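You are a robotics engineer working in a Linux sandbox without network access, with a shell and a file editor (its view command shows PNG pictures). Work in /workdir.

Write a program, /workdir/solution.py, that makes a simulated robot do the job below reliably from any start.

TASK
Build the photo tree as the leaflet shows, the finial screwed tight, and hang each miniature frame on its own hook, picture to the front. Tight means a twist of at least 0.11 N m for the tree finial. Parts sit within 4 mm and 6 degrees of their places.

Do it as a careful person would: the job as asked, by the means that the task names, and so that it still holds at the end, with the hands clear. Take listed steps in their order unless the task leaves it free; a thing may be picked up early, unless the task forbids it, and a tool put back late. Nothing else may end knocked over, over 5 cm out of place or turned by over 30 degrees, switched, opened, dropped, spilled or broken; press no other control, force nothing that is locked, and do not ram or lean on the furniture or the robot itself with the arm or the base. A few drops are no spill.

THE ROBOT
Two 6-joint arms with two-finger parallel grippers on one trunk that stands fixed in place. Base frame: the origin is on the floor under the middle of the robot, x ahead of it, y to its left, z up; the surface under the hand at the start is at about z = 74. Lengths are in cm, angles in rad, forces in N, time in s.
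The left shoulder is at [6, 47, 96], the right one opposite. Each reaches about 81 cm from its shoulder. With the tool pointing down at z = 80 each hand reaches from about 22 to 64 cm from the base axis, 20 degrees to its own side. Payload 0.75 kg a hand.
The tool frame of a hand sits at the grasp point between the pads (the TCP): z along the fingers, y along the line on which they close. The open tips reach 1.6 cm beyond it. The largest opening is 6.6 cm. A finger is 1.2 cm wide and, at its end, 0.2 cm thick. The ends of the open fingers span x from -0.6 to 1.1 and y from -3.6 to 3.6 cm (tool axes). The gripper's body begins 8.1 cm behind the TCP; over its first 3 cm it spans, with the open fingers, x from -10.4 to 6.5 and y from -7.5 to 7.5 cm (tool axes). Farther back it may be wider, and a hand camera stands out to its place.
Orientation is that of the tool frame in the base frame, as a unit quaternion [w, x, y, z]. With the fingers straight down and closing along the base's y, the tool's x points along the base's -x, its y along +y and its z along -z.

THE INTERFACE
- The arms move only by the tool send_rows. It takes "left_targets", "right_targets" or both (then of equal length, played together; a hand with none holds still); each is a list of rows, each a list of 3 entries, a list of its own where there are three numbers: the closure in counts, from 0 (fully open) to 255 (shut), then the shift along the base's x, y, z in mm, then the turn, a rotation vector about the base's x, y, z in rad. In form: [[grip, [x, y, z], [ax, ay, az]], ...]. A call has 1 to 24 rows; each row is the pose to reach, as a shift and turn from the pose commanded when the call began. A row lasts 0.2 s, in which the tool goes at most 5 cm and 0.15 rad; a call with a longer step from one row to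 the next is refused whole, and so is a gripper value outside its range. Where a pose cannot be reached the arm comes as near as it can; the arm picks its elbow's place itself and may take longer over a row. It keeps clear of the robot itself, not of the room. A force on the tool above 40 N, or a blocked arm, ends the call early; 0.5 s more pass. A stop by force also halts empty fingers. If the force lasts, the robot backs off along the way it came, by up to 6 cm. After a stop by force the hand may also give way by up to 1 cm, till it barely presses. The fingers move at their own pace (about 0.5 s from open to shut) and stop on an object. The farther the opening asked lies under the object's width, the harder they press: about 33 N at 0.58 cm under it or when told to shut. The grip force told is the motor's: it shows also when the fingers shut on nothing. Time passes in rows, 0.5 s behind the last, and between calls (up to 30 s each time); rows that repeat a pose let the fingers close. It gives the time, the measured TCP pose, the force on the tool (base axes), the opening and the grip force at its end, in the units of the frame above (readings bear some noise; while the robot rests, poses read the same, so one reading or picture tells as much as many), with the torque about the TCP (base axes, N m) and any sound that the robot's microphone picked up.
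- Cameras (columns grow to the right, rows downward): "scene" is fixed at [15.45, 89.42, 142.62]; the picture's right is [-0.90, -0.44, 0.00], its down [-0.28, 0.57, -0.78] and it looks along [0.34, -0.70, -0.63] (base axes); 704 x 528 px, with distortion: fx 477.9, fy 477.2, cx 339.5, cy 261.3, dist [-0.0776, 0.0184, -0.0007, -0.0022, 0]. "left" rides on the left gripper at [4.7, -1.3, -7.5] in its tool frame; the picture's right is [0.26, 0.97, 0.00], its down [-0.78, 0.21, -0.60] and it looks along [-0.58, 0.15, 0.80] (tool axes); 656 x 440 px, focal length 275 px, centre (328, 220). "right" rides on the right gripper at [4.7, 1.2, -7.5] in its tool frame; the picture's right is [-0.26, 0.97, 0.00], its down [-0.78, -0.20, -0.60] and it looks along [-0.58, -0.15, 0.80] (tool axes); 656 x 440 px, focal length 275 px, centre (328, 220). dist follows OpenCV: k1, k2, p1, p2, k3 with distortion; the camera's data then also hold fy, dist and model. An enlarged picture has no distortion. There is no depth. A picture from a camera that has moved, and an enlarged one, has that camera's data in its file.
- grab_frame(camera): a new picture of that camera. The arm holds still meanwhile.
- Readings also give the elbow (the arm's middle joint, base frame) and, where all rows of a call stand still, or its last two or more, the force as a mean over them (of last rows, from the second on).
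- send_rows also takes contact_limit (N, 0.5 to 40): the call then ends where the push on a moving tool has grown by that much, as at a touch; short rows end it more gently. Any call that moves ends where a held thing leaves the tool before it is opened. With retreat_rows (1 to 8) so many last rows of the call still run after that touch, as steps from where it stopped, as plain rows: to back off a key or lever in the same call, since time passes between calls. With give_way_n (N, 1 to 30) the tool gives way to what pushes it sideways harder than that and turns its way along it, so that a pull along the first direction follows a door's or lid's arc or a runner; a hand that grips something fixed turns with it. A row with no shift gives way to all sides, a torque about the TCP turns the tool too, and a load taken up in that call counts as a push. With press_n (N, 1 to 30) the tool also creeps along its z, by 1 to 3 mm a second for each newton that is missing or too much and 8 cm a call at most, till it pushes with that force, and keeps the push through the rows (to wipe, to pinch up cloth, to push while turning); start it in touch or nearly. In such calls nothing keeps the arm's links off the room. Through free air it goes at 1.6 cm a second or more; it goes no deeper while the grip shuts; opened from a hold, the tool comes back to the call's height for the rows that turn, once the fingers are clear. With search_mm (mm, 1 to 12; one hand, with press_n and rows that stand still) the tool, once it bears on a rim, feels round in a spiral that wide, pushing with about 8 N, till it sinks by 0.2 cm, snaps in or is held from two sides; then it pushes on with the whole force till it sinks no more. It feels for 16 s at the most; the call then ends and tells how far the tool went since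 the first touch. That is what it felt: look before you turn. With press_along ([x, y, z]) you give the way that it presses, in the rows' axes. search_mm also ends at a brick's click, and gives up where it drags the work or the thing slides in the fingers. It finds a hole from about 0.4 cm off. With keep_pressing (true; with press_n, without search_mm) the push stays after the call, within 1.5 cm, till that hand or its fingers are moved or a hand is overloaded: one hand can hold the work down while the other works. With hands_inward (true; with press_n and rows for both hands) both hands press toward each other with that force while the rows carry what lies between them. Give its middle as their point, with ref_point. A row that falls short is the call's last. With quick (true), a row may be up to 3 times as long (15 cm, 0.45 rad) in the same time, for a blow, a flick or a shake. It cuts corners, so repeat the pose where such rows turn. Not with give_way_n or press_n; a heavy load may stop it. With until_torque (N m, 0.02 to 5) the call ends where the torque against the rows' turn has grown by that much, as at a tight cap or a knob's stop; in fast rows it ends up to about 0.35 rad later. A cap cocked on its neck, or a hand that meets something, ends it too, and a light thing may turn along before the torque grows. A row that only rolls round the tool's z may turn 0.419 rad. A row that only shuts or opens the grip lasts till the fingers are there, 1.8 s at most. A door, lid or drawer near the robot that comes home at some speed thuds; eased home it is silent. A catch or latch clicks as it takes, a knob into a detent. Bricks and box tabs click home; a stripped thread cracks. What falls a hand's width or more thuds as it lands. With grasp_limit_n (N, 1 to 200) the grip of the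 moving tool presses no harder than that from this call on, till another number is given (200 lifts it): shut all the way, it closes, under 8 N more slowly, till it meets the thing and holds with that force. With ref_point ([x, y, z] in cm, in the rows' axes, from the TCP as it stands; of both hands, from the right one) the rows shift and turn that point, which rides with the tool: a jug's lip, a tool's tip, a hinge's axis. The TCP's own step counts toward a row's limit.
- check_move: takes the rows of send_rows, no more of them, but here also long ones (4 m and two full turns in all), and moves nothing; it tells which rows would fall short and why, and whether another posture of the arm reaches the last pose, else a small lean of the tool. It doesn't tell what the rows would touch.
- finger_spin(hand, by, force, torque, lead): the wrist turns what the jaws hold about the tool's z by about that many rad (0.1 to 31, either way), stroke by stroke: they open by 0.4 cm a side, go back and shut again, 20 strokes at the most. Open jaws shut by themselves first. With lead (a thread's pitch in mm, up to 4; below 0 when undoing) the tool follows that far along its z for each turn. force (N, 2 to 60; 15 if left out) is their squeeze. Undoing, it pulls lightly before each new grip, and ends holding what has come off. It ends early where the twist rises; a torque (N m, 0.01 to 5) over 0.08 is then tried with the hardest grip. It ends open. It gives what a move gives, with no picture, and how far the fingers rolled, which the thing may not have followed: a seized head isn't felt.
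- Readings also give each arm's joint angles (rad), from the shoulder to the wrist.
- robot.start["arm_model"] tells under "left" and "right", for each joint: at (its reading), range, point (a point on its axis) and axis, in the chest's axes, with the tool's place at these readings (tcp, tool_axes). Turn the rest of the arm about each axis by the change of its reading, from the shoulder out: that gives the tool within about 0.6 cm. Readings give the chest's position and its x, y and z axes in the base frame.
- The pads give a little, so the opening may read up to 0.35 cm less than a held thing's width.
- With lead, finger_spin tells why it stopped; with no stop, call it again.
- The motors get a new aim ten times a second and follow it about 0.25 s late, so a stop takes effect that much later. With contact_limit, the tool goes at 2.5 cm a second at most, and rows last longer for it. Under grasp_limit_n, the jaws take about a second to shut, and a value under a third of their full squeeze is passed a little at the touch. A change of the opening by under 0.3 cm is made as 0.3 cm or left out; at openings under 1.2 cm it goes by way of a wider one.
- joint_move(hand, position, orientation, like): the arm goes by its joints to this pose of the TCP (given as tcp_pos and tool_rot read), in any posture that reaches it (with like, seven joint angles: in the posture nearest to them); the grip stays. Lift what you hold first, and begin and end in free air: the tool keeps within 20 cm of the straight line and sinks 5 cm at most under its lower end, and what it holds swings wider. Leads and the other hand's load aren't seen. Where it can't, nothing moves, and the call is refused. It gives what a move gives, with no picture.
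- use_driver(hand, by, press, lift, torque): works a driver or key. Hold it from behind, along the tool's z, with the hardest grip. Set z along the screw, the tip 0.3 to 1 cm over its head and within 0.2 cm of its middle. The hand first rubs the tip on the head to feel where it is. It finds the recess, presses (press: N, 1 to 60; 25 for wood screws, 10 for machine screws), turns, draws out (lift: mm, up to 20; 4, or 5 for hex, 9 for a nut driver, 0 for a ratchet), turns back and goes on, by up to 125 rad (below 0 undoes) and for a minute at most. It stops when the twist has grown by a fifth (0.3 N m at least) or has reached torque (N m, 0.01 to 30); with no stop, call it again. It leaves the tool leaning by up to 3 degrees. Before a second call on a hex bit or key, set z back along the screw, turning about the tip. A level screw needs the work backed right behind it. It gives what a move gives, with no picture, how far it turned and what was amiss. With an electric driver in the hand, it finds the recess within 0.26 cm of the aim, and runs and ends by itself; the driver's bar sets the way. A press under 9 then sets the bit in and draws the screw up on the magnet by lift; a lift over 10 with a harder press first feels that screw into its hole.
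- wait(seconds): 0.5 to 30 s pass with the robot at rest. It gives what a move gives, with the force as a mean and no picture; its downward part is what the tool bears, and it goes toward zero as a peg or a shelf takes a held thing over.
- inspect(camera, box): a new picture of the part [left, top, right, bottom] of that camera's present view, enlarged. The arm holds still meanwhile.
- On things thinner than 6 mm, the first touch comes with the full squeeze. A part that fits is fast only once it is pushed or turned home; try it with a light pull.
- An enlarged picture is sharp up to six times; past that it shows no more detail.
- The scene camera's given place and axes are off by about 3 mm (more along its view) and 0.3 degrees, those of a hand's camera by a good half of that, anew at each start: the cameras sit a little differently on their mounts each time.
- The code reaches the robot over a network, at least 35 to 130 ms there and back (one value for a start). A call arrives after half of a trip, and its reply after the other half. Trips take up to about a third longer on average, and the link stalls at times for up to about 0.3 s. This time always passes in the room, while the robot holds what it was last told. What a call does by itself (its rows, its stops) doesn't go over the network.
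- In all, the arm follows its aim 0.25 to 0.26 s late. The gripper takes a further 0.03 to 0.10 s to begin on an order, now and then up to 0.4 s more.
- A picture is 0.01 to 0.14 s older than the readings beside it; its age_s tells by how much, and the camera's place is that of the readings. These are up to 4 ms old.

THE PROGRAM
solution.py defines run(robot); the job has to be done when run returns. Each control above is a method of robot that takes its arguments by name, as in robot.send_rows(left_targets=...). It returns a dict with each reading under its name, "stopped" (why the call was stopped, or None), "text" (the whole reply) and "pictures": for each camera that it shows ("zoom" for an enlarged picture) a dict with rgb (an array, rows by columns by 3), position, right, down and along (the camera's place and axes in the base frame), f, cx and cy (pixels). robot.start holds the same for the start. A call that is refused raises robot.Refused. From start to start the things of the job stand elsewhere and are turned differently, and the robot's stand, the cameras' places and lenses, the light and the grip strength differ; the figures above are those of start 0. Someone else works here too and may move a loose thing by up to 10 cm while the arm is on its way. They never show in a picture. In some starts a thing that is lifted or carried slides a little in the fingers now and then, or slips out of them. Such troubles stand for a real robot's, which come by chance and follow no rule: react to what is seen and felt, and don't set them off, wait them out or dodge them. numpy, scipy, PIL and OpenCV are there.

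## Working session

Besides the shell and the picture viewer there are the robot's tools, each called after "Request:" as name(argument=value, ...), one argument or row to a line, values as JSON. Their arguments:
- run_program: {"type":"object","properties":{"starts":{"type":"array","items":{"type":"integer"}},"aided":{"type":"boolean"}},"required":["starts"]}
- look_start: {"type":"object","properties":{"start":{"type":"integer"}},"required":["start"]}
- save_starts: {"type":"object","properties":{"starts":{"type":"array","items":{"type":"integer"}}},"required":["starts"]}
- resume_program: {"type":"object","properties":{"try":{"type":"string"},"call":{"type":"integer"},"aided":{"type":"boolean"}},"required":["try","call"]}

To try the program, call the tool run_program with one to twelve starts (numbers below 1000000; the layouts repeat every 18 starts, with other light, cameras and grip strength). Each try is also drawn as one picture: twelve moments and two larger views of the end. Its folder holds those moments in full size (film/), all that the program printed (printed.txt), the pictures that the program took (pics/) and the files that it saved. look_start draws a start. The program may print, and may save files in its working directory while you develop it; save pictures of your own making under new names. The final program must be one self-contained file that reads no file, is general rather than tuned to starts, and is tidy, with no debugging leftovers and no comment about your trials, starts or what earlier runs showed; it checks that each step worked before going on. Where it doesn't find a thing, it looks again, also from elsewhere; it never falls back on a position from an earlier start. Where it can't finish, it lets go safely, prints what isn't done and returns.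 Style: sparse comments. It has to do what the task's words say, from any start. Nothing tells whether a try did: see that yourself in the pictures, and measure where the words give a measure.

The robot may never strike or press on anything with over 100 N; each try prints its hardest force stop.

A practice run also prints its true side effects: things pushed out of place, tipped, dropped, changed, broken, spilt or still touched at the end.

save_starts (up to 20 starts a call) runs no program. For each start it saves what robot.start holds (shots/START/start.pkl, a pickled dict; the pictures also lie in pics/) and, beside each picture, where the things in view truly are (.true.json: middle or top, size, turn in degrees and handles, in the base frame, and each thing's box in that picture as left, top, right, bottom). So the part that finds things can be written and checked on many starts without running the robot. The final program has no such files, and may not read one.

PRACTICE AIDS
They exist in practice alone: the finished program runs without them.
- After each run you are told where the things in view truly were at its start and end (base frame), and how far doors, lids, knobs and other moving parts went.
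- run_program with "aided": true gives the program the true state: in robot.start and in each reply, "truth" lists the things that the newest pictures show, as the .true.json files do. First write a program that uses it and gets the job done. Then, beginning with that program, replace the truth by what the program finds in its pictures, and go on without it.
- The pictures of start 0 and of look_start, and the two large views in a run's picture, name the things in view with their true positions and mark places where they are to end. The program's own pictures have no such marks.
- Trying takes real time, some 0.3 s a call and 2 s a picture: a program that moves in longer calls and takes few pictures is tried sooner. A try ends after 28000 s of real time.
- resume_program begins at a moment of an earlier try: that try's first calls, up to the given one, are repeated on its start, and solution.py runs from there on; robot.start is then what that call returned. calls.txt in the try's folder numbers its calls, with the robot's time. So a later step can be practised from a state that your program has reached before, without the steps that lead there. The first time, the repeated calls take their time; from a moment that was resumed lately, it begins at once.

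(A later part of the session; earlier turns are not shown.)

```bash
cd /workdir; cat src/e_*.py src/f_*.py
```

```text
# ---------------------------------------------------------------- fitting models to pictures

OPPONENT = np.array([[1 / 3, 1 / 3, 1 / 3], [0.8, -0.8, 0], [0.4, 0.4, -0.8]], np.float32)


def pick(image, pixels, layer=...):
    u = np.clip(pixels + 0.5, 0, np.array(image.shape[:-3:-1]) - 1).astype(int)
    return image[layer, u[..., 1], u[..., 0]]


def remembered(method):
    """Keeps a method's results for as long as its object lives."""
    def wrapper(self, *args):
        kept = self.__dict__.setdefault("kept", {})
        if (method, args) not in kept:
            kept[method, args] = method(self, *args)
        return kept[method, args]
    return wrapper


class Lens:
    """How a camera sees, with the models of what stands in its way."""

    def __init__(self, shot, eye, blockers=()):
        self.eye, self.T, self.f, self.blockers = eye, eye.T, shot["f"], list(blockers)
        self.middle = np.array([shot["cx"], shot["cy"]]) - 0.5
        self.size, self.barrel = np.array(shot["rgb"].shape[1::-1]), shot.get("dist", [0])[0]

    def project(self, P):
        Q = (P - self.T[:3, 3]) @ self.T[:3, :3]
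        z = np.maximum(Q[..., 2], 1e-3)
        u = Q[..., :2] / z[..., None]
        if self.barrel:
            u = u * (1 + self.barrel * np.minimum(norm(u), 1) ** 2)[..., None]
        return u * self.f + self.middle, z

    def rays(self, pixels):
        pixels = np.asarray(pixels, float)
        return np.concatenate([(pixels - self.middle) / self.f, np.ones_like(pixels[..., :1])], -1) @ self.T[:3, :3].T

    def shows(self, P, things=()):
        u, z = self.project(P)
        seen = (z > 2) & (u > 4).all(1) & (u < self.size - 5).all(1)
        for model, T, grow in self.blockers + [(t.model, t.T, 0.0) for t in things]:
            if seen.any():
                seen[seen] = ~model.hides(apply(inv(T), self.T[:3, 3]), apply(inv(T), P[seen]), grow)
        return seen


class Picture(Lens):
    def __init__(self, shot, eye, blockers):
        super().__init__(shot, eye, blockers)
        self.rgb = shot["rgb"]
        smooth = cv2.GaussianBlur(self.rgb.astype(np.float32), (0, 0), 0.8) @ OPPONENT.T
        grain = np.median(norm(smooth[::3, 2::3] - smooth[::3, :-2:3])) / 2
        self.image = smooth / max(grain, 0.3)

    @remembered
    def edge_maps(self, shrink):
        """Edge strength by direction, eight of them, on a shrunk and softened picture."""
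        image = cv2.resize(self.image, None, fx=1 / shrink, fy=1 / shrink, interpolation=cv2.INTER_AREA)
        gx, gy = (cv2.Sobel(image, cv2.CV_32F, *d) / 8 for d in ((1, 0), (0, 1)))
        maps = []
        for angle in np.arange(8) * np.pi / 8:
            c, s = np.cos(angle), np.sin(angle)
            g = np.maximum(norm(gx * c + gy * s) - 2 * norm(gy * c - gx * s), 0).astype(np.float32)
            g = cv2.dilate(g * g / (g * g + 16), np.ones((3, 3)))
            maps.append(np.pad(cv2.GaussianBlur(g, (0, 0), 1.2), 1))
        return np.array(maps)

    def edge_score(self, pixels, normals, shrink):
        way = np.round(np.arctan2(normals[..., 1], normals[..., 0]) * 8 / np.pi).astype(int) % 8
        return pick(self.edge_maps(shrink), (pixels + 0.5) / shrink + 0.5, way)


class Sight:
    """Points along the edges of one thing that a picture should show."""

    def __init__(self, picture, thing, things, step=5):
        self.picture, self.thing, T = picture, thing, thing.T
        P, along, _ = thing.model.edges_from(apply(inv(T), picture.T[:3, 3]), step / picture.f)
        seen = picture.shows(apply(T, P), things)
        self.P = P[seen]
        self.u, depth = picture.project(apply(T, self.P))
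        self.blur = max(0.022 * picture.f / np.median(depth), 1.0) if seen.any() else 1.0
        self.tangent = unit(picture.project(apply(T, self.P + 0.01 * along[seen]))[0] - self.u)
        self.normal = self.tangent[:, ::-1] * (1, -1)
        self.match = np.zeros(len(self.P))

    def slopes(self, directions):
        """How far the points move along these picture directions, per twist of the thing about its origin."""
        picture, T = self.picture, self.thing.T
        W = apply(T, self.P)
        u, z = picture.project(W)
        g = np.c_[directions * picture.f, -((u - picture.middle) * directions).sum(1)] / z[:, None]
        g = g @ picture.T[:3, :3].T
        return np.c_[g, cross(W - T[:3, 3], g)]

    def chain(self):
        return adjoint(pose(-self.thing.T[:3, 3])) @ (self.thing.jacobian() - self.picture.eye.jacobian())

    def probe(self, reach):
        """Candidate edges on the normal through each point."""
        reach = int(max(reach, 2.5 * self.blur)) + 1
        steps = np.arange(-reach - 2, reach + 3)
        profile = 0
        for slide in (-2, 0, 2):
            at = ((self.u + slide * self.tangent)[:, None] + steps[:, None] * self.normal[:, None]).astype(np.float32)
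            profile += cv2.remap(self.picture.image, at, None, cv2.INTER_LINEAR, borderMode=cv2.BORDER_REPLICATE) / 3
        g = norm(profile[:, 2:] - profile[:, :-2]) / 2
        before, here, after = g[:, :-2], g[:, 1:-1], g[:, 2:]
        self.strength = np.where((here >= before) & (here > after) & (here > 1.2), here ** 2 / (here ** 2 + 9), 0)
        self.offset = steps[2:-2] + np.clip((before - after) / np.minimum(2 * (before + after) - 4 * here, -1e-6), -.5, .5)

    def evidence(self, width):
        """Information on the thing's twist, capped by what the model's own errors allow."""
        u, width = self.picture.project(apply(self.thing.T, self.P))[0], max(width, self.blur)
        miss = self.offset - ((u - self.u) * self.normal).sum(1)[:, None]
        weight = self.strength * np.exp(-0.5 * (miss / width) ** 2)
        best = np.arange(len(u)), weight.argmax(1)
        self.match, J = weight[best], self.slopes(self.normal)
        weighted = J.T * self.match / (2 * width ** 2)
        A, g = weighted @ J, weighted @ miss[best]
        centre = apply(self.thing.T, self.P.mean(0))
        ray = centre - self.picture.T[:3, 3]
        move = adjoint(pose(centre - self.thing.T[:3, 3]))
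        floor = move @ block_diag(np.eye(3) * 0.01 ** 2 + np.outer(ray, ray) * 0.005 ** 2, np.eye(3) * 0.003 ** 2) @ move.T
        cap = np.linalg.inv(np.eye(6) + A @ floor)
        return cap @ A, cap @ g


def sights_of(picture, targets, things, step=5):
    picture.T = picture.eye.T
    return [s for s in (Sight(picture, t, things, step) for t in targets) if len(s.P) >= 6]


def lock_on(picture, sights, root):
    """Coarse alignment: the draw from the present doubt that lays the most model edges on picture edges."""
    motion = np.concatenate([np.stack([s.slopes(np.tile(d, (len(s.P), 1))) for d in np.eye(2)], 1) @ (s.chain() @ root)
                             for s in sights])
    some = RANDOM.permutation(len(motion))[:400]
    motion, u, normal = motion[some], *(np.vstack([getattr(s, a) for s in sights])[some] for a in ("u", "normal"))
    _, size, modes = np.linalg.svd(motion.reshape(2 * len(some), -1) / np.sqrt(len(some)), full_matrices=False)
    n = min(int((size > 1.5).sum()), 8)
    if not n:
        return np.zeros(len(root)), 3 * size[0] + 2
    flat = (motion @ modes[:n].T).reshape(-1, n).T
    shrink = int(np.clip(size[0] / 7, 1, 5))
    draws = RANDOM.normal(size=(4000, n)) * 1.2
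    draws[0] = 0
    for jitter in (5, 3.5, 2.5, 1.5, 1, 0):
        score = picture.edge_score(u + (draws @ flat).reshape(len(draws), -1, 2), normal, shrink).mean(1)
        best = draws[np.argsort(0.003 * (draws ** 2).sum(1) - score)[:30]]
        noise = RANDOM.normal(size=(800, n)) * np.minimum(jitter * shrink / size[:n], 0.8)
        draws = np.vstack([best, best[RANDOM.integers(30, size=800)] + noise])
    return best[0] @ modes[:n], 4.0 * shrink + 2


def fit(belief, picture, targets, things, least=0.3):
    """Update the belief from one picture. Returns how well each target's edges were found, from 0 to 1."""
    sights = sights_of(picture, targets, things)
    if not sights:
        return {}
    root = belief.root()
    y, reach = lock_on(picture, sights, root)
    belief.nudge(root @ y)
    for reach in (reach, max(reach / 2, 4), 4, 3):
        sights = sights_of(picture, targets, things)
        for s in sights:
            s.probe(reach)
        chains = [s.chain() @ root for s in sights]
        for width in reach * np.array([0.5, 0.35, 0.25]):
            H, pull = np.eye(len(y)), -y
            for s, chain in zip(sights, chains):
                A, g = s.evidence(width)
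                if s.match.mean() > least or reach > 3:
                    H += chain.T @ A @ chain
                    pull = pull + chain.T @ g
            d = np.linalg.solve(H, pull)
            belief.nudge(root @ d)
            picture.T, y = picture.eye.T, y + d
    belief.cov = root @ np.linalg.solve(H, root.T)
    return {s.thing: s for s in sights}


def agreement(seen):
    """How well the edges of all these sights were found; 1 where there are too few to tell."""
    matches = np.concatenate([s.match for s in seen.values()] + [[]])
    return matches.mean() if len(matches) > 60 else 1


# ---------------------------------------------------------------- searching a picture for a part

class Search:
    """Scores poses of a model by the edges and colours of one picture, leaving out what known things cover."""

    def __init__(self, picture, things, area):
        self.picture, self.area = picture, area
        self.eye = picture.T[:3, 3]
        self.scale = picture.f / np.median(norm(area[picture.shows(area)] - self.eye))
        tall = [(t.model, t.T, 0) for t in things if t.kind not in ("board", "foot")]
        self.free = self.uncovered(picture.blockers + tall + [(PLATFORM, np.eye(4), 0)])
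        rgb = cv2.GaussianBlur(picture.rgb.astype(np.float32), (0, 0), 0.8)
        r, g, b = np.moveaxis(rgb / self.table_colour(rgb, things), -1, 0)
        bright = (r + g + b) / 3 + 0.1
        self.tint = np.stack([np.log(bright), (r - g) / bright, ((r + g) / 2 - b) / bright], -1)

    def table_colour(self, rgb, things):
        """Exposure differs from picture to picture, but the hue of the table stays, once a wide view has shown it."""
        picture, eye = self.picture, self.picture.eye
        rays = picture.rays(RANDOM.uniform(0, picture.size, (4000, 2)))
        floor = self.eye + rays * ((TABLE - self.eye[2]) / np.minimum(rays[:, 2:], -1e-3))
        floor = floor[(abs(floor[:, :2] - (55, 3)) < (25, 55)).all(1)]
        floor = floor[picture.shows(floor, things)]
        if len(floor) < 40:
            return rgb.mean((0, 1))
        bare = pick(rgb.transpose(2, 0, 1), picture.project(floor)[0]).T + 1
        if eye.white is None:
            eye.white = unit(np.median(bare[bare.sum(1) >= np.median(bare.sum(1))], 0))
        alike = bare[norm(unit(bare) - eye.white) < 0.03]
        return eye.white * (np.percentile(norm(alike), 75) if len(alike) > 40 else 1.4 * np.percentile(norm(bare), 75))

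    def uncovered(self, shapes):
        free = np.ones(self.picture.size[::-1], np.uint8)
        for model, T, _ in shapes:
            for solid in model.solids:
                u, z = self.picture.project(apply(T, solid.points if len(solid.points) > 8 else solid.surface(5)))
                if (z > 0.5).sum() > 2:
                    cv2.fillConvexPoly(free, cv2.convexHull(np.clip(u[z > 0.5], -9999, 9999).astype(np.int32)), 0)
        free[[0, -1]] = free[:, [0, -1]] = 0
        return cv2.erode(free, np.ones((3, 3)), iterations=int(0.15 * self.scale) + 1)

    @remembered
    def chance(self, stuff):
        """Per pixel, the chance that it shows this stuff rather than table, board or anything else."""
        odds = {name: np.exp(-0.5 * (((self.tint - STUFFS[name][:3]) / STUFFS[name][3:]) ** 2).sum(-1)) / np.prod(STUFFS[name][3:])
                for name in {stuff, "table", "wood"}}
        return (odds[stuff] / (sum(odds.values()) + 8)).astype(np.float32)

    @remembered
    def layers(self, model, grow):
        plain = np.array([self.chance(list(STUFFS)[k]) for k in np.unique(model.stuff)])
        return plain, np.array([cv2.GaussianBlur(cv2.dilate(layer, np.ones((2 * grow + 1,) * 2)), (0, 0), 0.5 + grow / 2) for layer in plain])

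    def score(self, model, T, slop, every=1):
        """From 0 to 1 for each pose; `slop` is how far off, in cm, an edge may be."""
        R, p = T[:, :3, :3].astype(np.float32), T[:, None, :3, 3].astype(np.float32)
        view = ((self.eye - p - (R @ model.centre)[:, None]) @ R)[:, 0] @ VIEWS.T
        P, along, out, stuff = (column[:, ::every][view.argmax(1)] for column in model.contours)
        u, ahead, beside = (self.picture.project(Q @ R.transpose(0, 2, 1) + p)[0] for Q in (P, P + along, P + out))
        edge = self.picture.edge_score(u, (ahead - u)[..., ::-1] * (1, -1), max(round(slop * self.scale / 2.5), 1))
        plain, grown = self.layers(model, int(slop * self.scale * 0.6 + 0.5))
        layer = np.searchsorted(np.unique(model.stuff), stuff)
        inside = pick(grown, u - 0.15 * (beside - u), layer)
        outside = pick(plain, u + (0.2 + 1.2 * slop) * (beside - u), layer) * out.any(-1)
        seen = pick(self.free, u)
        unseen = np.maximum(0.8 - seen.mean(1), 0)
        return ((seen * (edge + inside * (1 - outside)) / 2).mean(1) + 0.3 * unseen) / (seen.mean(1) + unseen)

    def guesses(self, model, rests, yaws, count):
        """These resting poses, turned and moved so that a point of the outline meets the border of a patch of its stuff."""
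        main = np.bincount(model.contours[3].ravel()).argmax()
        blob = (self.chance(list(STUFFS)[main]) > 0.5).astype(np.uint8)
        rays = self.picture.rays(np.argwhere((blob > cv2.erode(blob, None)) & (self.free > 0))[:, ::-1])
        spots = self.eye + rays * ((TABLE + 1.5 - self.eye[2]) / np.minimum(rays[:, 2:], -1e-3))
        rays = rays[cKDTree(self.area[:, :2]).query(spots[:, :2])[0] < 4]
        if not len(rays):
            return np.array(rests)
        rays, T = RANDOM.choice(rays, count), RANDOM.choice(rests, count)
        R = Rotation.from_rotvec(np.outer(RANDOM.uniform(*yaws, count) * DEG, Z)).as_matrix() @ T[:, :3, :3]
        view, k = cKDTree(VIEWS).query(-unit((rays[:, None] @ R)[:, 0]))[1], RANDOM.integers(64, size=count)
        point = (R @ model.contours[0][view, k, :, None])[..., 0]
        T[:, :3, :3], T[:, :3, 3] = R, self.eye - point + rays * ((TABLE + T[:, 2, 3] + point[:, 2] - self.eye[2]) / rays[:, 2])[:, None]
        return T[model.contours[3][view, k] == main]


def climb(searches, model, T, slop, loose):
    """Improve the most promising of these poses. Returns those at distinct places with their scores, best first."""
    def rate(poses, slop, every=1):
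        return np.concatenate([np.mean([search.score(model, some, slop, every) for search in searches], 0)
                               for some in np.array_split(poses, len(poses) // 2000 + 1)])

    T = T[np.argsort(-rate(T, slop, 4))[:1200]]
    T = T[np.argsort(-rate(T, slop))[:100]]
< truncated lines 285-316 >
...array([[c, 0, s], [0, 1, 0], [-s, 0, c]])


def about_z(a):
    c, s = np.cos(a), np.sin(a)
    return np.array([[c, -s, 0], [s, c, 0], [0, 0, 1]])


def facing(yaw, pitch):
    """Fingers down, then leaned by `pitch` degrees toward the heading `yaw`."""
    return turn(Z, yaw) @ turn(Y, -pitch) @ DOWN


class Linkage:
    """The nominal kinematics of one arm."""

    def __init__(self, side):
        self.side, self.shoulder = side, np.array([6.0, 47.0 * side, 96.0])

    def chain(self, q):
        """The tool's pose, and a point and the direction of each joint's axis."""
        R1 = about_z(-self.side * q[0])
        R3 = R1 @ about_y(q[1] + q[2])
        R4 = R3 @ about_z(-self.side * q[3])
        R6 = R4 @ about_y(q[4]) @ about_z(-self.side * q[5])
        elbow = self.shoulder + R1 @ about_y(q[1]) @ (ELBOW_OFFSET, 0, UPPER)
        wrist = elbow + FORE * R3[:, 2]
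        points = np.array([self.shoulder, self.shoulder, elbow, wrist, wrist, wrist])
        axes = np.array([-self.side * Z, R1[:, 1], R1[:, 1], -self.side * R3[:, 2], R4[:, 1], -self.side * R6[:, 2]])
        return pose(wrist + WRIST * R6[:, 2], R6), points, axes

    def angles(self, T):
        """For each tool pose the two postures with the elbow up, the wrist bent either way; NaN out of reach."""
        x, y, h = np.moveaxis(T[..., :3, 3] - WRIST * T[..., :3, 2] - self.shoulder, -1, 0)
        r, upper = np.hypot(x, y), np.hypot(UPPER, ELBOW_OFFSET)
        cos = (r * r + h * h - upper ** 2 - FORE ** 2) / (2 * upper * FORE)
        bend = np.arccos(np.where(abs(cos) < 1, cos, np.nan))
        heading, lead = np.arctan2(y, x), np.arctan2(ELBOW_OFFSET, UPPER)
        lift = np.arctan2(r, h) - np.arctan2(FORE * np.sin(bend), upper + FORE * cos)
        c, s, cp, sp = np.cos(heading), np.sin(heading), np.cos(lift + bend), np.sin(lift + bend)
        forearm = np.stack([np.stack(v, -1) for v in ((c * cp, s * cp, -sp), (-s, c, 0 * c), (c * sp, s * sp, cp))], -2)
        M = forearm @ T[..., :3, :3]
        roll, spin = np.arctan2(M[..., 1, 2], M[..., 0, 2]), np.arctan2(M[..., 2, 1], -M[..., 2, 0])
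        q = np.stack([-self.side * heading, lift - lead, bend + lead, -self.side * roll,
                      np.arccos(np.clip(M[..., 2, 2], -1, 1)), -self.side * spin], -1)
        return np.stack([q, q * (1, 1, 1, 1, -1, 1) - np.copysign((0, 0, 0, np.pi, 0, np.pi), q)], -2)

    def strain(self, T):
        """A cost for working in these postures. It grows toward the joints' limits and toward a straight wrist."""
        q = self.angles(T)
        room = np.minimum(q - LOW, HIGH - q)
        room[..., 4] = np.minimum(room[..., 4], abs(q[..., 4]) - 0.14)
        cost = (np.maximum(1 - room / (0.3, 0.3, 0.5, 0.3, 0.3, 0.3), 0) ** 2).sum(-1) * 2
        return np.where((room > 0).all(-1), cost + 0.1 * abs(q[..., 3]) + 0.1 * abs(q[..., 5]), np.inf)

    def load(self, q):
        """Gravity's torque on each joint, in N m."""
        T, points, axes = self.chain(q)
        centres = np.array([(points[1] + points[2]) / 2, (points[2] + points[3]) / 2, points[3] + 8 * T[:3, 2]])
        weights = np.array([[8, 8, 9], [8, 8, 9], [0, 8, 9], [0, 0, 9], [0, 0, 9], [0, 0, 0]]) / 100
        arm = weights @ centres - weights.sum(1)[:, None] * points
        return arm[:, 0] * axes[:, 1] - arm[:, 1] * axes[:, 0]

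    def balls(self, q):
        """Centres and radii of spheres round the links, the last three round the hand."""
        T, points, _ = self.chain(q)
        t = np.linspace(0, 1, 7)[:, None]
        centres = np.vstack([points[1] + t * (points[2] - points[1]), points[2] + t[1:] * (points[3] - points[2]),
                             apply(T, [(0, 0, -16), (-1.5, 0, -10), (0, 0, -3)])])
        return centres, np.array([7, 5, 4, 4, 4, 5, 6, 6, 5, 4.5, 4.5, 5, 4.5, 5.5, 9.5, 6])


class Arm(Linkage):
    """An arm whose joints stick, sag and read a little wrong. `T` is where its tool truly is."""

    WOBBLE = np.array([2.0, 2.5, 2.5, 4.0, 4.0, 4.0]) / 1000
    NOISE = np.array([0.5, 0.5, 0.6, 0.8, 0.8, 0.8]) / 1000

    def __init__(self, robot, belief, name):
        super().__init__(1 if name == "left" else -1)
        self.robot, self.belief, self.name = robot, belief, name
        # Joint offsets, joint flex under gravity, the shoulder's place, and what changes from move to move.
        sigma = np.r_[np.full(6, 0.03), 0, 0.002, 0.004, 0.01, 0.01, 0, np.full(3, 0.25), self.WOBBLE]
        self.error, self.at = np.zeros(len(sigma)), belief.add(self, sigma)
        self.slack, self.count, self.held, self.dropped = np.zeros(6), 0, None, False
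        self.read(robot.start)
        self.command, self.astray = self.aim(), True
        self.mount = inv(self.T) @ camera_pose(robot.start["pictures"][name])
        self.camera = Thing(belief, name, None, self, self.mount, spread(0.15, 0.15, 0.25, 0.25))
        self.fingers = Thing(belief, "fingers", None, self, np.eye(4), spread(0.02, 0.02, 0.1, 0.1))

    def read(self, reply):
        self.q = np.delete(reply[self.name + "_joint angles"], 2)
        self.opening, self.reply = reply[self.name + "_grip_width"], reply
        turned = Rotation.from_quat(np.roll(reply[self.name + "_tool_rot"], -1)).as_matrix()
        self.refine(pose(reply[self.name + "_tcp_pos"], turned), 0.5)

    def refine(self, tool, turn_weight):
        """Joint angles are rounded; the tool's pose tells them more finely."""
        T, points, axes = self.chain(self.q)
        weight = np.r_[np.full(3, 0.1), np.full(3, turn_weight)]
        J = np.vstack([cross(axes, T[:3, 3] - points).T, axes.T]) * weight[:, None]
        self.q = self.q + np.linalg.solve(J.T @ J + np.eye(6), J.T @ (gap(tool, T) * weight))
        self.frames = None

    def true_angles(self, q):
        return q + self.error[:6] + self.error[6:12] * self.load(q) + self.error[15:]

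    def true_chain(self, q):
        T, points, axes = self.chain(self.true_angles(q))
        return pose(self.error[12:15]) @ T, points + self.error[12:15], axes

    @property
    def T(self):
        self.frames = self.frames or self.true_chain(self.q)
        return self.frames[0]

    @property
    def bend(self):
        return int(self.true_angles(self.q)[4] < 0)

    def outline(self, eye, q=None):
        """The models that may hide things from this camera, each with its pose and a margin."""
        T, points, axes = self.true_chain(self.q if q is None else q)
        shapes = [(finger_model(round(self.opening, 1)), T, 0.15)]
        if eye is not self.camera:
            shapes += [(palm_model(self.side), T, 0.0), (ELBOW, pointing(points[2], axes[2]), 0.0)]
            shapes += [(LINK, pointing(a, b - a), 0.0) for a, b in ((points[1], points[2]), (points[2], points[3]))]
        return shapes

    def jacobian(self):
        _, points, axes = self.frames or self.true_chain(self.q)
        screws = np.vstack([cross(points, axes).T, axes.T])
        J = np.zeros((6, len(self.belief.cov)))
        J[:, self.at] = np.hstack([screws, screws * self.load(self.q), np.eye(6, 3), screws])
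        return J

    def nudge(self, d):
        self.error, self.frames = self.error + d, None

    def posture(self, T, bend=None):
        """The joint readings at which the tool truly has this pose, the wrist bent as now unless told."""
        angles = self.angles(pose(-self.error[12:15]) @ T)[self.bend if bend is None else bend]
        if not ((angles > LOW - 0.1) & (angles < HIGH + 0.1)).all():
            raise Trouble(f"the {self.name} arm cannot reach there")
        q = angles
        for _ in range(2):
            q = q + angles - self.true_angles(q)
        return q

    def play(self, q):
        """Per joint: how far it hangs below its aim, and half the width of the band in which it sticks."""
        load = self.load(q)
        return (np.array([0, 2.9, 0, 0, 0, 0]) * load / 1000,
                (np.array([2.2, 8, 5.5, 1.7, 2.2, 2]) + np.array([0, 1.45, 0, 0, 0, 0]) * abs(load)) / 1000)

    def aim(self):
        return self.q - self.play(self.q)[0] + self.slack

    def moved(self, reply, aim, command):
        before = self.q
        self.read(reply)
        self.shaken(norm((self.q - before) * LEVER))
        sag = self.play(self.q)[0]
        self.command, self.slack = command, aim + sag - self.q
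        self.dropped |= "left the tool" in (reply["stopped"] or "")
        if reply["stopped"] or "out of reach" in reply["text"] or abs(self.slack).max() > 0.4:
            note("ASTRAY", self.slack, self.q, reply["stopped"] or reply["text"][-300:])  #D
            self.command, self.slack, self.astray = self.q, sag, True
            raise Stopped(reply["stopped"] or f"the {self.name} arm fell short")

    def send(self, aims, **how):
        """One call through these joint aims."""
        bias, origin = self.command - self.aim(), self.chain(self.command)[0]
        steps = [gap(self.chain(a + bias)[0], origin) for a in aims]
        rows = [[int(self.count), (10 * d[:3]).tolist(), d[3:].tolist()] for d in steps]
        self.moved(self.robot.send_rows(**{self.name + "_targets": rows}, **how), aims[-1], aims[-1] + bias)

    def swing(self, q):
        """A move by the joints. It leaves the commanded pose known."""
        aim = q - self.play(q)[0]
        T = self.chain(aim)[0]
        turned = np.roll(Rotation.from_matrix(T[:3, :3]).as_quat(), 1)
        reply = self.robot.joint_move(hand=self.name, position=T[:3, 3].tolist(), orientation=turned.tolist(),
                                      like=np.insert(aim, 2, 0).tolist())
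        self.astray = False
        self.moved(reply, aim, aim)

    def drive(self, path, pace=3.0, touching=False, **how):
        """Follow these postures, leading each joint by its play."""
        aims, q, slack, way, leg = [], self.q, self.slack, np.zeros(6), np.zeros(6)
        for goal in path:
            sag, band = self.play(goal)
            step = np.where(abs(goal - q) * LEVER > 0.012, goal - q, 0)
            now = np.sign(step)
            leg = np.where(now * way < 0, 0, leg) + abs(step)
            way = np.where(now != 0, now, way)
            slack = np.where(now != 0, now * np.maximum(0.85 * band, now * slack), slack)
            if not aims:
                aims.append(q - self.play(q)[0] + slack)
            q = q + step
            aims.append(q - sag + slack)
        aims += [aims[-1]] * 3
        while aims:
            rows, last = [], self.aim()
            while aims and len(rows) < 24:
                n, over = 1, np.inf
                while over > 1:
                    step = (aims[0] - last) / n
                    d = gap(self.chain(last + step)[0], self.chain(last)[0])
                    over = max(norm(d[:3]) / pace, norm(d[3:]) / min(0.05 * pace, 0.12), abs(step).max() / 0.15)
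                    n = int(n * over) + 1 if over > 1 else n
                last = last + step
                rows.append(last)
                aims = aims[n == 1:]
            self.send(rows, **how)
        if not touching:
            pulled = (way != 0) & (way * (q - self.q) < leg - 0.0007)
            self.slack = np.where(pulled, way * self.play(self.q)[1], self.slack)

    def line(self, T, pace=1.5, **how):
        """Move the tool straight to this pose."""
        start, d = self.T, gap(T, self.T)
        n = int(max(norm(d[:3]) / pace, norm(d[3:]) / 0.1)) + 1
        path = np.array([self.posture(nudged(start, d * i / n)) for i in range(1, n + 1)])
        if abs(np.diff(np.vstack([self.q, path]), axis=0)).max() > 0.7:
            raise Trouble(f"the {self.name} wrist would have to flip")
        self.drive(path, max(pace, 1.0) * 1.3, **how)

    def settle(self, T, within=0.1, point=PINCH, tries=6, give=(1, 1, 1), **how):
        """Bring the tool to this pose. `point` is the place on it that matters; `give` widens `within` per axis."""
        weight = 1 / np.r_[within * np.array(give), np.full(3, 0.008 + 0.05 * within)]
        for k in range(tries):
            miss = gap(T @ pose(point), self.T @ pose(point)) * weight
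            if norm(miss) < 1 + 0.12 * k:
                return True
            # Turning the shoulder or the elbow back is coarse, so the other joints make up small errors.
            _, points, axes = self.frames
            J = np.vstack([cross(axes, apply(self.T, point) - points).T, axes.T]) * weight[:, None]
            way = np.sign(self.slack) * (0, 1, 1, 0, 0, 0)
            fine = lsq_linear(J, miss, (np.where(way > 0, 0, -1), np.where(way < 0, 0, 1)), "bvls")
            if norm(fine.fun) < 0.7 and norm(fine.x * LEVER) < 0.8:
                self.drive([self.q + fine.x], **how)
            else:
                self.line(T, **how)
        return False

    def urge(self, d, point):
        """Push a point of the tool aside by the light joints alone, so that the arm keeps pressing down."""
        _, points, axes = self.true_chain(self.q)
        J = np.vstack([cross(axes, apply(self.T, point) - points).T * np.c_[1, 1, 0.3].T, 5 * axes.T]) * (1, 0, 0, 1, 1, 1)
        self.send([self.aim() + np.linalg.pinv(J)[:, :3] @ d] * 2)

    def roll(self, angle, advance=0.0):
        """Turn the last joint, a positive angle screwing in, while the tool advances along its axis."""
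        n = int(abs(angle) / 0.14) + 1
        d = self.posture(self.T @ shift(z=advance)) - self.q - self.side * angle * np.eye(6)[5]
        aims = [self.aim() + d * min(i / n, 1) for i in range(1, n + 2)]
        for i in range(0, len(aims), 24):
            self.send(aims[i:i + 24])

    def twist(self):
        """The torque, in N m, with which the hand screws in."""
        return -self.T[:3, 2] @ self.reply[self.name + "_ft_torque"]

    def slack_off(self):
        """Stop pushing: no joint is left aiming beyond its play."""
        band = self.play(self.q)[1]
        self.send([self.aim() - self.slack + np.clip(self.slack, -0.5 * band, 0.5 * band)])

    def jaws(self, opening, **how):
        self.count, self.dropped = round(np.interp(opening, *COUNTS)), False
        self.send([self.aim()] * 2, **how)

    def parked(self):
        """The posture in which the arm waits. With a part in hand it stays where it is."""
        return self.q if self.held else self.rest

    def holds(self):
        return bool(self.held) and self.opening > max(0.8 * self.grasp.width - 0.45, 0.1) and not self.dropped

    def distrust(self):
        offsets = slice(self.at.start, self.at.start + 6)
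        self.belief.fade(offsets, 1, np.array([0.012, 0.015, 0.015, 0.03, 0.025, 0.025]))

    def shaken(self, travel):
        keep = np.exp(-travel / 15)
        wobble = slice(self.at.stop - 6, self.at.stop)
        self.error[15:] *= keep
        self.belief.fade(wobble, keep, np.hypot(self.WOBBLE * np.sqrt(1 - keep ** 2), self.NOISE * min(travel * 5, 1)))
        self.frames = None


def camera_pose(shot):
    return pose(shot["position"], Rotation.from_matrix(np.array([shot["right"], shot["down"], shot["along"]]).T).as_matrix())
```

```bash
cd /workdir; sed -n 85,200p src/e_wide.py; sed -n 1,22p src/f_arm.py; cat src/g_*.py
```

```text
def climb(searches, model, T, slop, loose):
    """Improve the most promising of these poses. Returns those at distinct places with their scores, best first."""
    def rate(poses, slop, every=1):
        return np.concatenate([np.mean([search.score(model, some, slop, every) for search in searches], 0)
                               for some in np.array_split(poses, len(poses) // 2000 + 1)])

    T = T[np.argsort(-rate(T, slop, 4))[:1200]]
    T = T[np.argsort(-rate(T, slop))[:100]]
    lever = np.array([norm(cross(model.points - model.centre, axis)).max() for axis in np.eye(3)])
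    up, lowest = T[:, 2, :3], T[:, 2, 3] + (T[:, 2, :3] @ model.points[::5].T).min(1)
    for slop, keep in ((slop, 50), (slop * 0.6, 25), (slop * 0.35, 20), (slop * 0.2, 20)):
        for _ in range(7):
            d = RANDOM.normal(size=(len(T), 12, 6)) * np.linspace(0, slop, 12)[:, None] / np.r_[1, 1, 1, lever]
            d *= 1 if loose else np.array([1, 1, 0, 0, 0, 1])
            step = np.tile(np.eye(4), (len(T), 12, 1, 1))
            step[..., :3, :3] = Rotation.from_rotvec(d[..., 3:].reshape(-1, 3)).as_matrix().reshape(len(T), 12, 3, 3)
            step[..., :3, 3] = d[..., :3] + model.centre - step[..., :3, :3] @ model.centre
            tries = T[:, None] @ step
            floats = tries[..., 2, 3] + (tries[..., 2, :3] @ model.points[::5].T).min(-1) - lowest[:, None]
            score = rate(tries.reshape(-1, 4, 4), slop).reshape(len(T), 12)
            score -= 0.01 * floats ** 2 + 0.15 * norm(tries[..., 2, :3] - up[:, None]) ** 2
            T, score = tries[np.arange(len(T)), score.argmax(1)], score.max(1)
        T, score, up, lowest = (column[np.argsort(-score)[:keep]] for column in (T, score, up, lowest))
    centres = T[:, :3] @ np.r_[model.centre, 1]
    return [(T[i], score[i]) for i in range(len(T)) if (norm(centres[:i] - centres[i]) > 2).all()]


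# ---------------------------------------------------------------- the arms

UPPER, ELBOW_OFFSET, FORE, WRIST = 30.0, 5.955, 30.0, 19.97
LOW = np.array([-1.6, -1.7, 0.36, -2.95, -1.72, -2.95])
HIGH = np.array([2.2, 1.15, 2.95, 2.95, 2.12, 2.95])
LEVER = np.array([45.0, 50.0, 35.0, 12.0, 20.0, 8.0])
DOWN = np.diag([-1.0, 1, -1, 1])
COUNTS = ((0, 0.99, 1.9, 3.51, 4.99, OPEN), (255, 215, 180, 120, 60, 0))


def about_y(a):
    c, s = np.cos(a), np.sin(a)
    return np.array([[c, 0, s], [0, 1, 0], [-s, 0, c]])


def about_z(a):
    c, s = np.cos(a), np.sin(a)
    return np.array([[c, -s, 0], [s, c, 0], [0, 0, 1]])


def facing(yaw, pitch):
    """Fingers down, then leaned by `pitch` degrees toward the heading `yaw`."""
# ---------------------------------------------------------------- the workplace

RESTS = np.array([(heading, -1.3, 2.75, 0, 1.1, 0) for heading in (0.7, 1.4, 0, -0.7)])
UNFOLD = np.array([0, 0.45, -0.3, 0, 0, 0])
WORK_AREA = np.vstack([grid(range(28, 70, 4), range(-50, 56, 4), [77]), grid((36, 40), range(-10, 25, 4), range(76, 104, 3))])


class Room:
    """What one arm has to keep clear of, as things stand now."""

    def __init__(self, site, arm, without=()):
        self.arm, self.table = arm, inv(site.table.T)
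        things = [t for t in site.things if t not in without and t is not arm.held]
        self.clouds = [apply(t.T, t.model.cloud) for t in things]
        self.centres = np.array([apply(t.T, t.model.centre) for t in things]).reshape(-1, 3)
        self.radii = np.array([t.model.radius for t in things])
        self.coarse = np.vstack([c[::7] for c in self.clouds] + [np.zeros(3)])
        self.slabs = [(TABLE_TOP, shift(z=-10 * bool(site.lost)) @ self.table), (LEAFLET, self.table), (PLATFORM, np.eye(4))]
        other = site.other(arm)
        self.other = other.balls(other.true_angles(other.q))

    def to_things(self, model, T, limit):
        near = np.flatnonzero(norm(self.centres - apply(T, model.centre)) < self.radii + model.radius + limit)
        return model.clearance(apply(inv(T), np.vstack([self.clouds[i] for i in near])), limit) if len(near) else limit

    def clearance(self, model, T, limit):
        to_slabs = min(slab.clearance(apply(back @ T, model.cloud), limit) for slab, back in self.slabs)
        return min(self.to_things(model, T, limit), to_slabs)

    def body(self, angles, limit):
        """Clearance of the palm and the links in this posture."""
        centres, radii = self.arm.balls(angles)
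        to_other = (cdist(centres, self.other[0]) - radii[:, None] - self.other[1]).min() - 2
        centres, radii = centres[5:-3], radii[5:-3]
        to_things = (cdist(centres, self.coarse).min(1) - radii).min()
        to_slabs = min((slab.depth(apply(back, centres)) - radii).min() for slab, back in self.slabs)
        palm = self.clearance(palm_model(self.arm.side), self.arm.chain(angles)[0], limit)
        return min(palm, to_other, to_things, to_slabs)

    def freedom(self, angles, opening, limit=2.0):
        """Clearance of the whole arm with what it holds."""
        T, held = self.arm.chain(angles)[0], self.arm.held
        least = min(self.body(angles, limit), self.clearance(finger_model(round(opening, 1)), T, limit))
        return min(least, self.clearance(held.model, T @ held.local, limit)) if held else least

    def inset(self, angles):
        """How far behind the table's edge the held part is: should it slip, it is to land on the table."""
        held = self.arm.held
        return apply(self.table @ self.arm.chain(angles)[0] @ held.local, held.model.centre)[1] if held else np.inf

    def route(self, start, goal, opening):
        """Postures that lead freely from one posture to another, found by growing a tree from each end."""
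        ends = np.array([start, goal])
        tight = np.array([self.freedom(q, opening) for q in ends])
        inset = min(4, *map(self.inset, ends)) - 1

        def free(a, b):
            """The share of the straight way from a to b that is free."""
            n = int(norm((b - a) * LEVER) / 1.2) + 1
            for i in range(1, n + 1):
                q = a + (b - a) * i / n
                needed = min(1.5, (tight - 0.2 - 0.15 * abs(tight) + 0.12 * norm((ends - q) * LEVER)).min())
                if self.inset(q) < inset or self.freedom(q, opening) < needed:
                    return (i - 1) / n
            return 1

        def advance(a, b):
            """Postures from a toward b, as far as the way is free. The wrist passes straight with the other joints still."""
            stops, path = [b], [a]
            if a[4] * b[4] < 0:
                straight = a + (b - a) * a[4] / (a[4] - b[4])
                stops = [straight + np.eye(6)[4] * np.copysign(0.22, q[4]) for q in (a, b)] + stops
            for stop in stops:
                share = free(path[-1], stop)
                if share < 1:
                    return path[1:] + [path[-1] + (stop - path[-1]) * share * (stop[4] * path[-1][4] > 0)]
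                path.append(stop)
            return path[1:]

        def grow(tree, target):
            branch = tree[norm((np.array([path[-1] for path in tree]) - target) * LEVER).argmin()]
            tree.append(branch + advance(branch[-1], target))
            return tree[-1]

        trees = [[[start]], [[goal]]]
        for k in range(1500):
            inset -= 0.02
            near = grow(trees[k % 2], self.detour(ends, min(3 + k / 10, 14)) if k else goal)
            far = grow(trees[1 - k % 2], near[-1])
            if far[-1] is near[-1]:
                path, out = (near + far[-2::-1])[::1 - 2 * (k % 2)], [start]
                while len(path) > 1:
                    ways = ((i, advance(path[0], path[i])) for i in range(len(path) - 1, 1, -1))
                    i, way = next(((i, way) for i, way in ways if way[-1] is path[i]), (1, path[1:2]))
                    out, path = out + way, path[i:]
                return out[1:]
        raise Trouble(f"no free way for the {self.arm.name} arm")

    def detour(self, ends, scatter):
        while True:
            q = ends[0] + (ends[1] - ends[0]) * np.clip(RANDOM.uniform(-0.7, 1.7), 0, 1)
            T = self.arm.chain(q)[0]
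            away = Z * RANDOM.uniform(-0.3, 2) - T[:3, 2] * RANDOM.uniform(0, 1)
            T = nudged(T, scatter * (np.r_[away, 0, 0, 0] + RANDOM.normal(size=6) * spread(0.6, 0.3, 1.5, 3)))
            options = self.arm.angles(T)[np.isfinite(self.arm.strain(T))]
            if len(options) and norm((apply(T, -WRIST * Z) - self.arm.shoulder)[:2]) > 11:
                return options[norm(options - q).argmin()]


class Site:
    """The robot, its cameras and the things whose places are known."""

    def __init__(self, robot):
        self.robot, self.belief, self.things, self.lost = robot, Belief(), [], []
        self.arms = self.left, self.right = [Arm(robot, self.belief, name) for name in ("left", "right")]
        shot = robot.start["pictures"]["scene"]
        self.scene = Thing(self.belief, "scene", None, None, camera_pose(shot), spread(0.35, 0.35, 0.3, 0.3))
        self.lenses = {name: Lens(robot.start["pictures"][name], eye)
                       for name, eye in (("scene", self.scene), ("left", self.left.camera), ("right", self.right.camera))}
        self.table = Thing(self.belief, "table", None, None, pose((20, 0, TABLE)) @ turn(Z, -90), np.zeros(6))
        self.choose_rests(WORK_AREA)

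    def other(self, arm):
        return self.right if arm is self.left else self.left

    def add(self, kind, name, model):
        """A thing whose place is not known yet."""
        thing = Thing(self.belief, name, model, None, np.eye(4), np.zeros(6))
        thing.kind, thing.berth, thing.tumbled, thing.failed = kind, None, False, []
        self.lost.append(thing)
        return thing

    def lose(self, thing):
        if thing in self.things:
            self.things.remove(thing)
            self.lost.append(thing)

    def place(self, thing, parent, local, sigma, berth=None):
        thing.put(parent, local, sigma, berth and berth.pivot)
        thing.berth = berth
        if thing in self.lost:
            self.lost.remove(thing)
            self.things.append(thing)

    def lens(self, eye):
        """The camera's plain view as it is now, without taking a picture."""
        lens = self.lenses[eye.name]
        lens.T, lens.blockers = eye.T, [shape for arm in self.arms for shape in arm.outline(eye)]
        return lens

    def shoot(self, eye, points=None, margin=0.6):
        """A picture: the whole view, or one enlarged round these points. None if they are out of view."""
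        lens = self.lens(eye)
        middle, size = lens.size / 2, lens.size
        if points is not None:
            u, z = lens.project(points)
            if not ((z > 2) & (u > 0).all(1) & (u < size).all(1)).any():
                return None
            low, high = np.clip(u[z > 2].min(0), 0, size), np.clip(u[z > 2].max(0), 0, size)
            size = size * np.clip(((high - low + 2 * margin * lens.f / z[z > 2].mean()) / size).max(), 1 / 6, 1)
            middle = np.clip((low + high) / 2, size / 2, lens.size - size / 2)
        if points is None and eye is not self.scene:
            shot = self.robot.grab_frame(camera=eye.name)["pictures"][eye.name]
        else:
            corners = np.r_[middle - size / 2, middle + size / 2].round().astype(int).tolist()
            shot = self.robot.inspect(camera=eye.name, box=corners)["pictures"]["zoom"]
        if eye.parent:
            eye.parent.refine(camera_pose(shot) @ inv(eye.parent.mount), 4)
        return Picture(shot, eye, lens.blockers)

    def look(self, eye, points=None, margin=0.6):
        """Take a picture and fit all known things to it. Returns the sights of those in view."""
        picture = self.shoot(eye, points, margin)
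        if not picture:
            return {}
        before = self.belief.save()
        seen = fit(self.belief, picture, self.things, self.things)
        if eye.parent and agreement(seen) < 0.6:
            # The arm may not be where it is thought to be.
            first = self.belief.save()
            self.belief.restore(before)
            eye.parent.distrust()
            again = fit(self.belief, picture, self.things, self.things)
            note("DISTRUST", eye.name, round(agreement(seen), 2), round(agreement(again), 2))  #D
            if again and agreement(again) > max(agreement(seen) + 0.12, 0.62):
                return again
            self.belief.restore(first)
        return seen

    def go(self, arm, goal, opening=None):
        """Move the arm by a free way to these joint readings. Where two joints line up, it goes by a joint move."""
        if abs(arm.q - arm.rest).max() < 0.15:
            arm.swing(arm.rest + UNFOLD)
        elif arm.astray:
            arm.swing(arm.q)
        path = Room(self, arm).route(arm.true_angles(arm.q), arm.true_angles(goal), max(opening or 0, arm.opening))
        if opening:
            arm.count = round(np.interp(opening, *COUNTS))
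        last, leg = arm.q, []
        for angles in path[:-1]:
            q = 2 * angles - arm.true_angles(angles)
            if leg and angles[4] * arm.true_angles(last)[4] < 0:
                arm.drive(leg)
                arm.swing(q)
                leg = []
            else:
                leg += [q, q]
            last = q
        slow = min(2.0 / (norm((goal - last) * LEVER) + 1e-6), 0.5)
        arm.drive(leg + [goal + (last - goal) * slow * k for k in (1, 0.3, 0)])

    def travel(self, arm, T, later=(), opening=None):
        """Move the tool to this pose, in a posture that suits the later poses too."""
        cost = np.minimum(arm.strain(np.array([T, *later])), 20).max(0) + 0.15 * norm(arm.angles(T) - arm.q)
        self.go(arm, arm.posture(T, cost.argmin()), opening)

    def gaze(self, target, distance, arms=None, heading=None):
        """Bring a hand's camera to look down at the target between its fingers. Returns that camera, if any can."""
        options, arms = [], [arm for arm in arms or self.arms if not arm.held]
        for arm, (yaw, pitch) in itertools.product(arms, grid(range(-180, 180, 20), range(-25, 36, 10))):
            R, ray = facing(yaw, pitch), apply(arm.camera.local, distance * unit(np.array([0, -0.3, 1])))
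            T = pose(target - R[:3, :3] @ ray, R)
            aside = 0 if heading is None else abs(wrap(yaw - heading)) / 30
            options.append((arm.strain(T)[0] + abs(pitch + 5) / 20 + aside, arm, T))
        for cost, arm, T in sorted(options, key=lambda option: option[0])[:40]:
            room = Room(self, arm)
            room.other = self.other(arm).balls(self.other(arm).parked())
            if cost < 20 and room.freedom(arm.angles(T)[0], OPEN) > 1.9:
                self.park(self.other(arm))
                self.go(arm, arm.posture(T, 0), OPEN)
                return arm.camera

    def choose_rests(self, points):
        """Let each arm rest, folded, where it hides the fewest of these points from the scene camera."""
        lens = self.lens(self.scene)
        for arm in self.arms:
            scores = []
            for q in RESTS:
                lens.blockers = arm.outline(self.scene, q)
                scores.append(lens.shows(points).mean() - 0.01 * abs(q[0] - 0.7))
            arm.rest = RESTS[np.argmax(scores)]

    def park(self, arm):
        if abs(arm.q - arm.parked()).max() > 0.15:
            self.go(arm, arm.rest + UNFOLD)
            arm.swing(arm.rest)
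```

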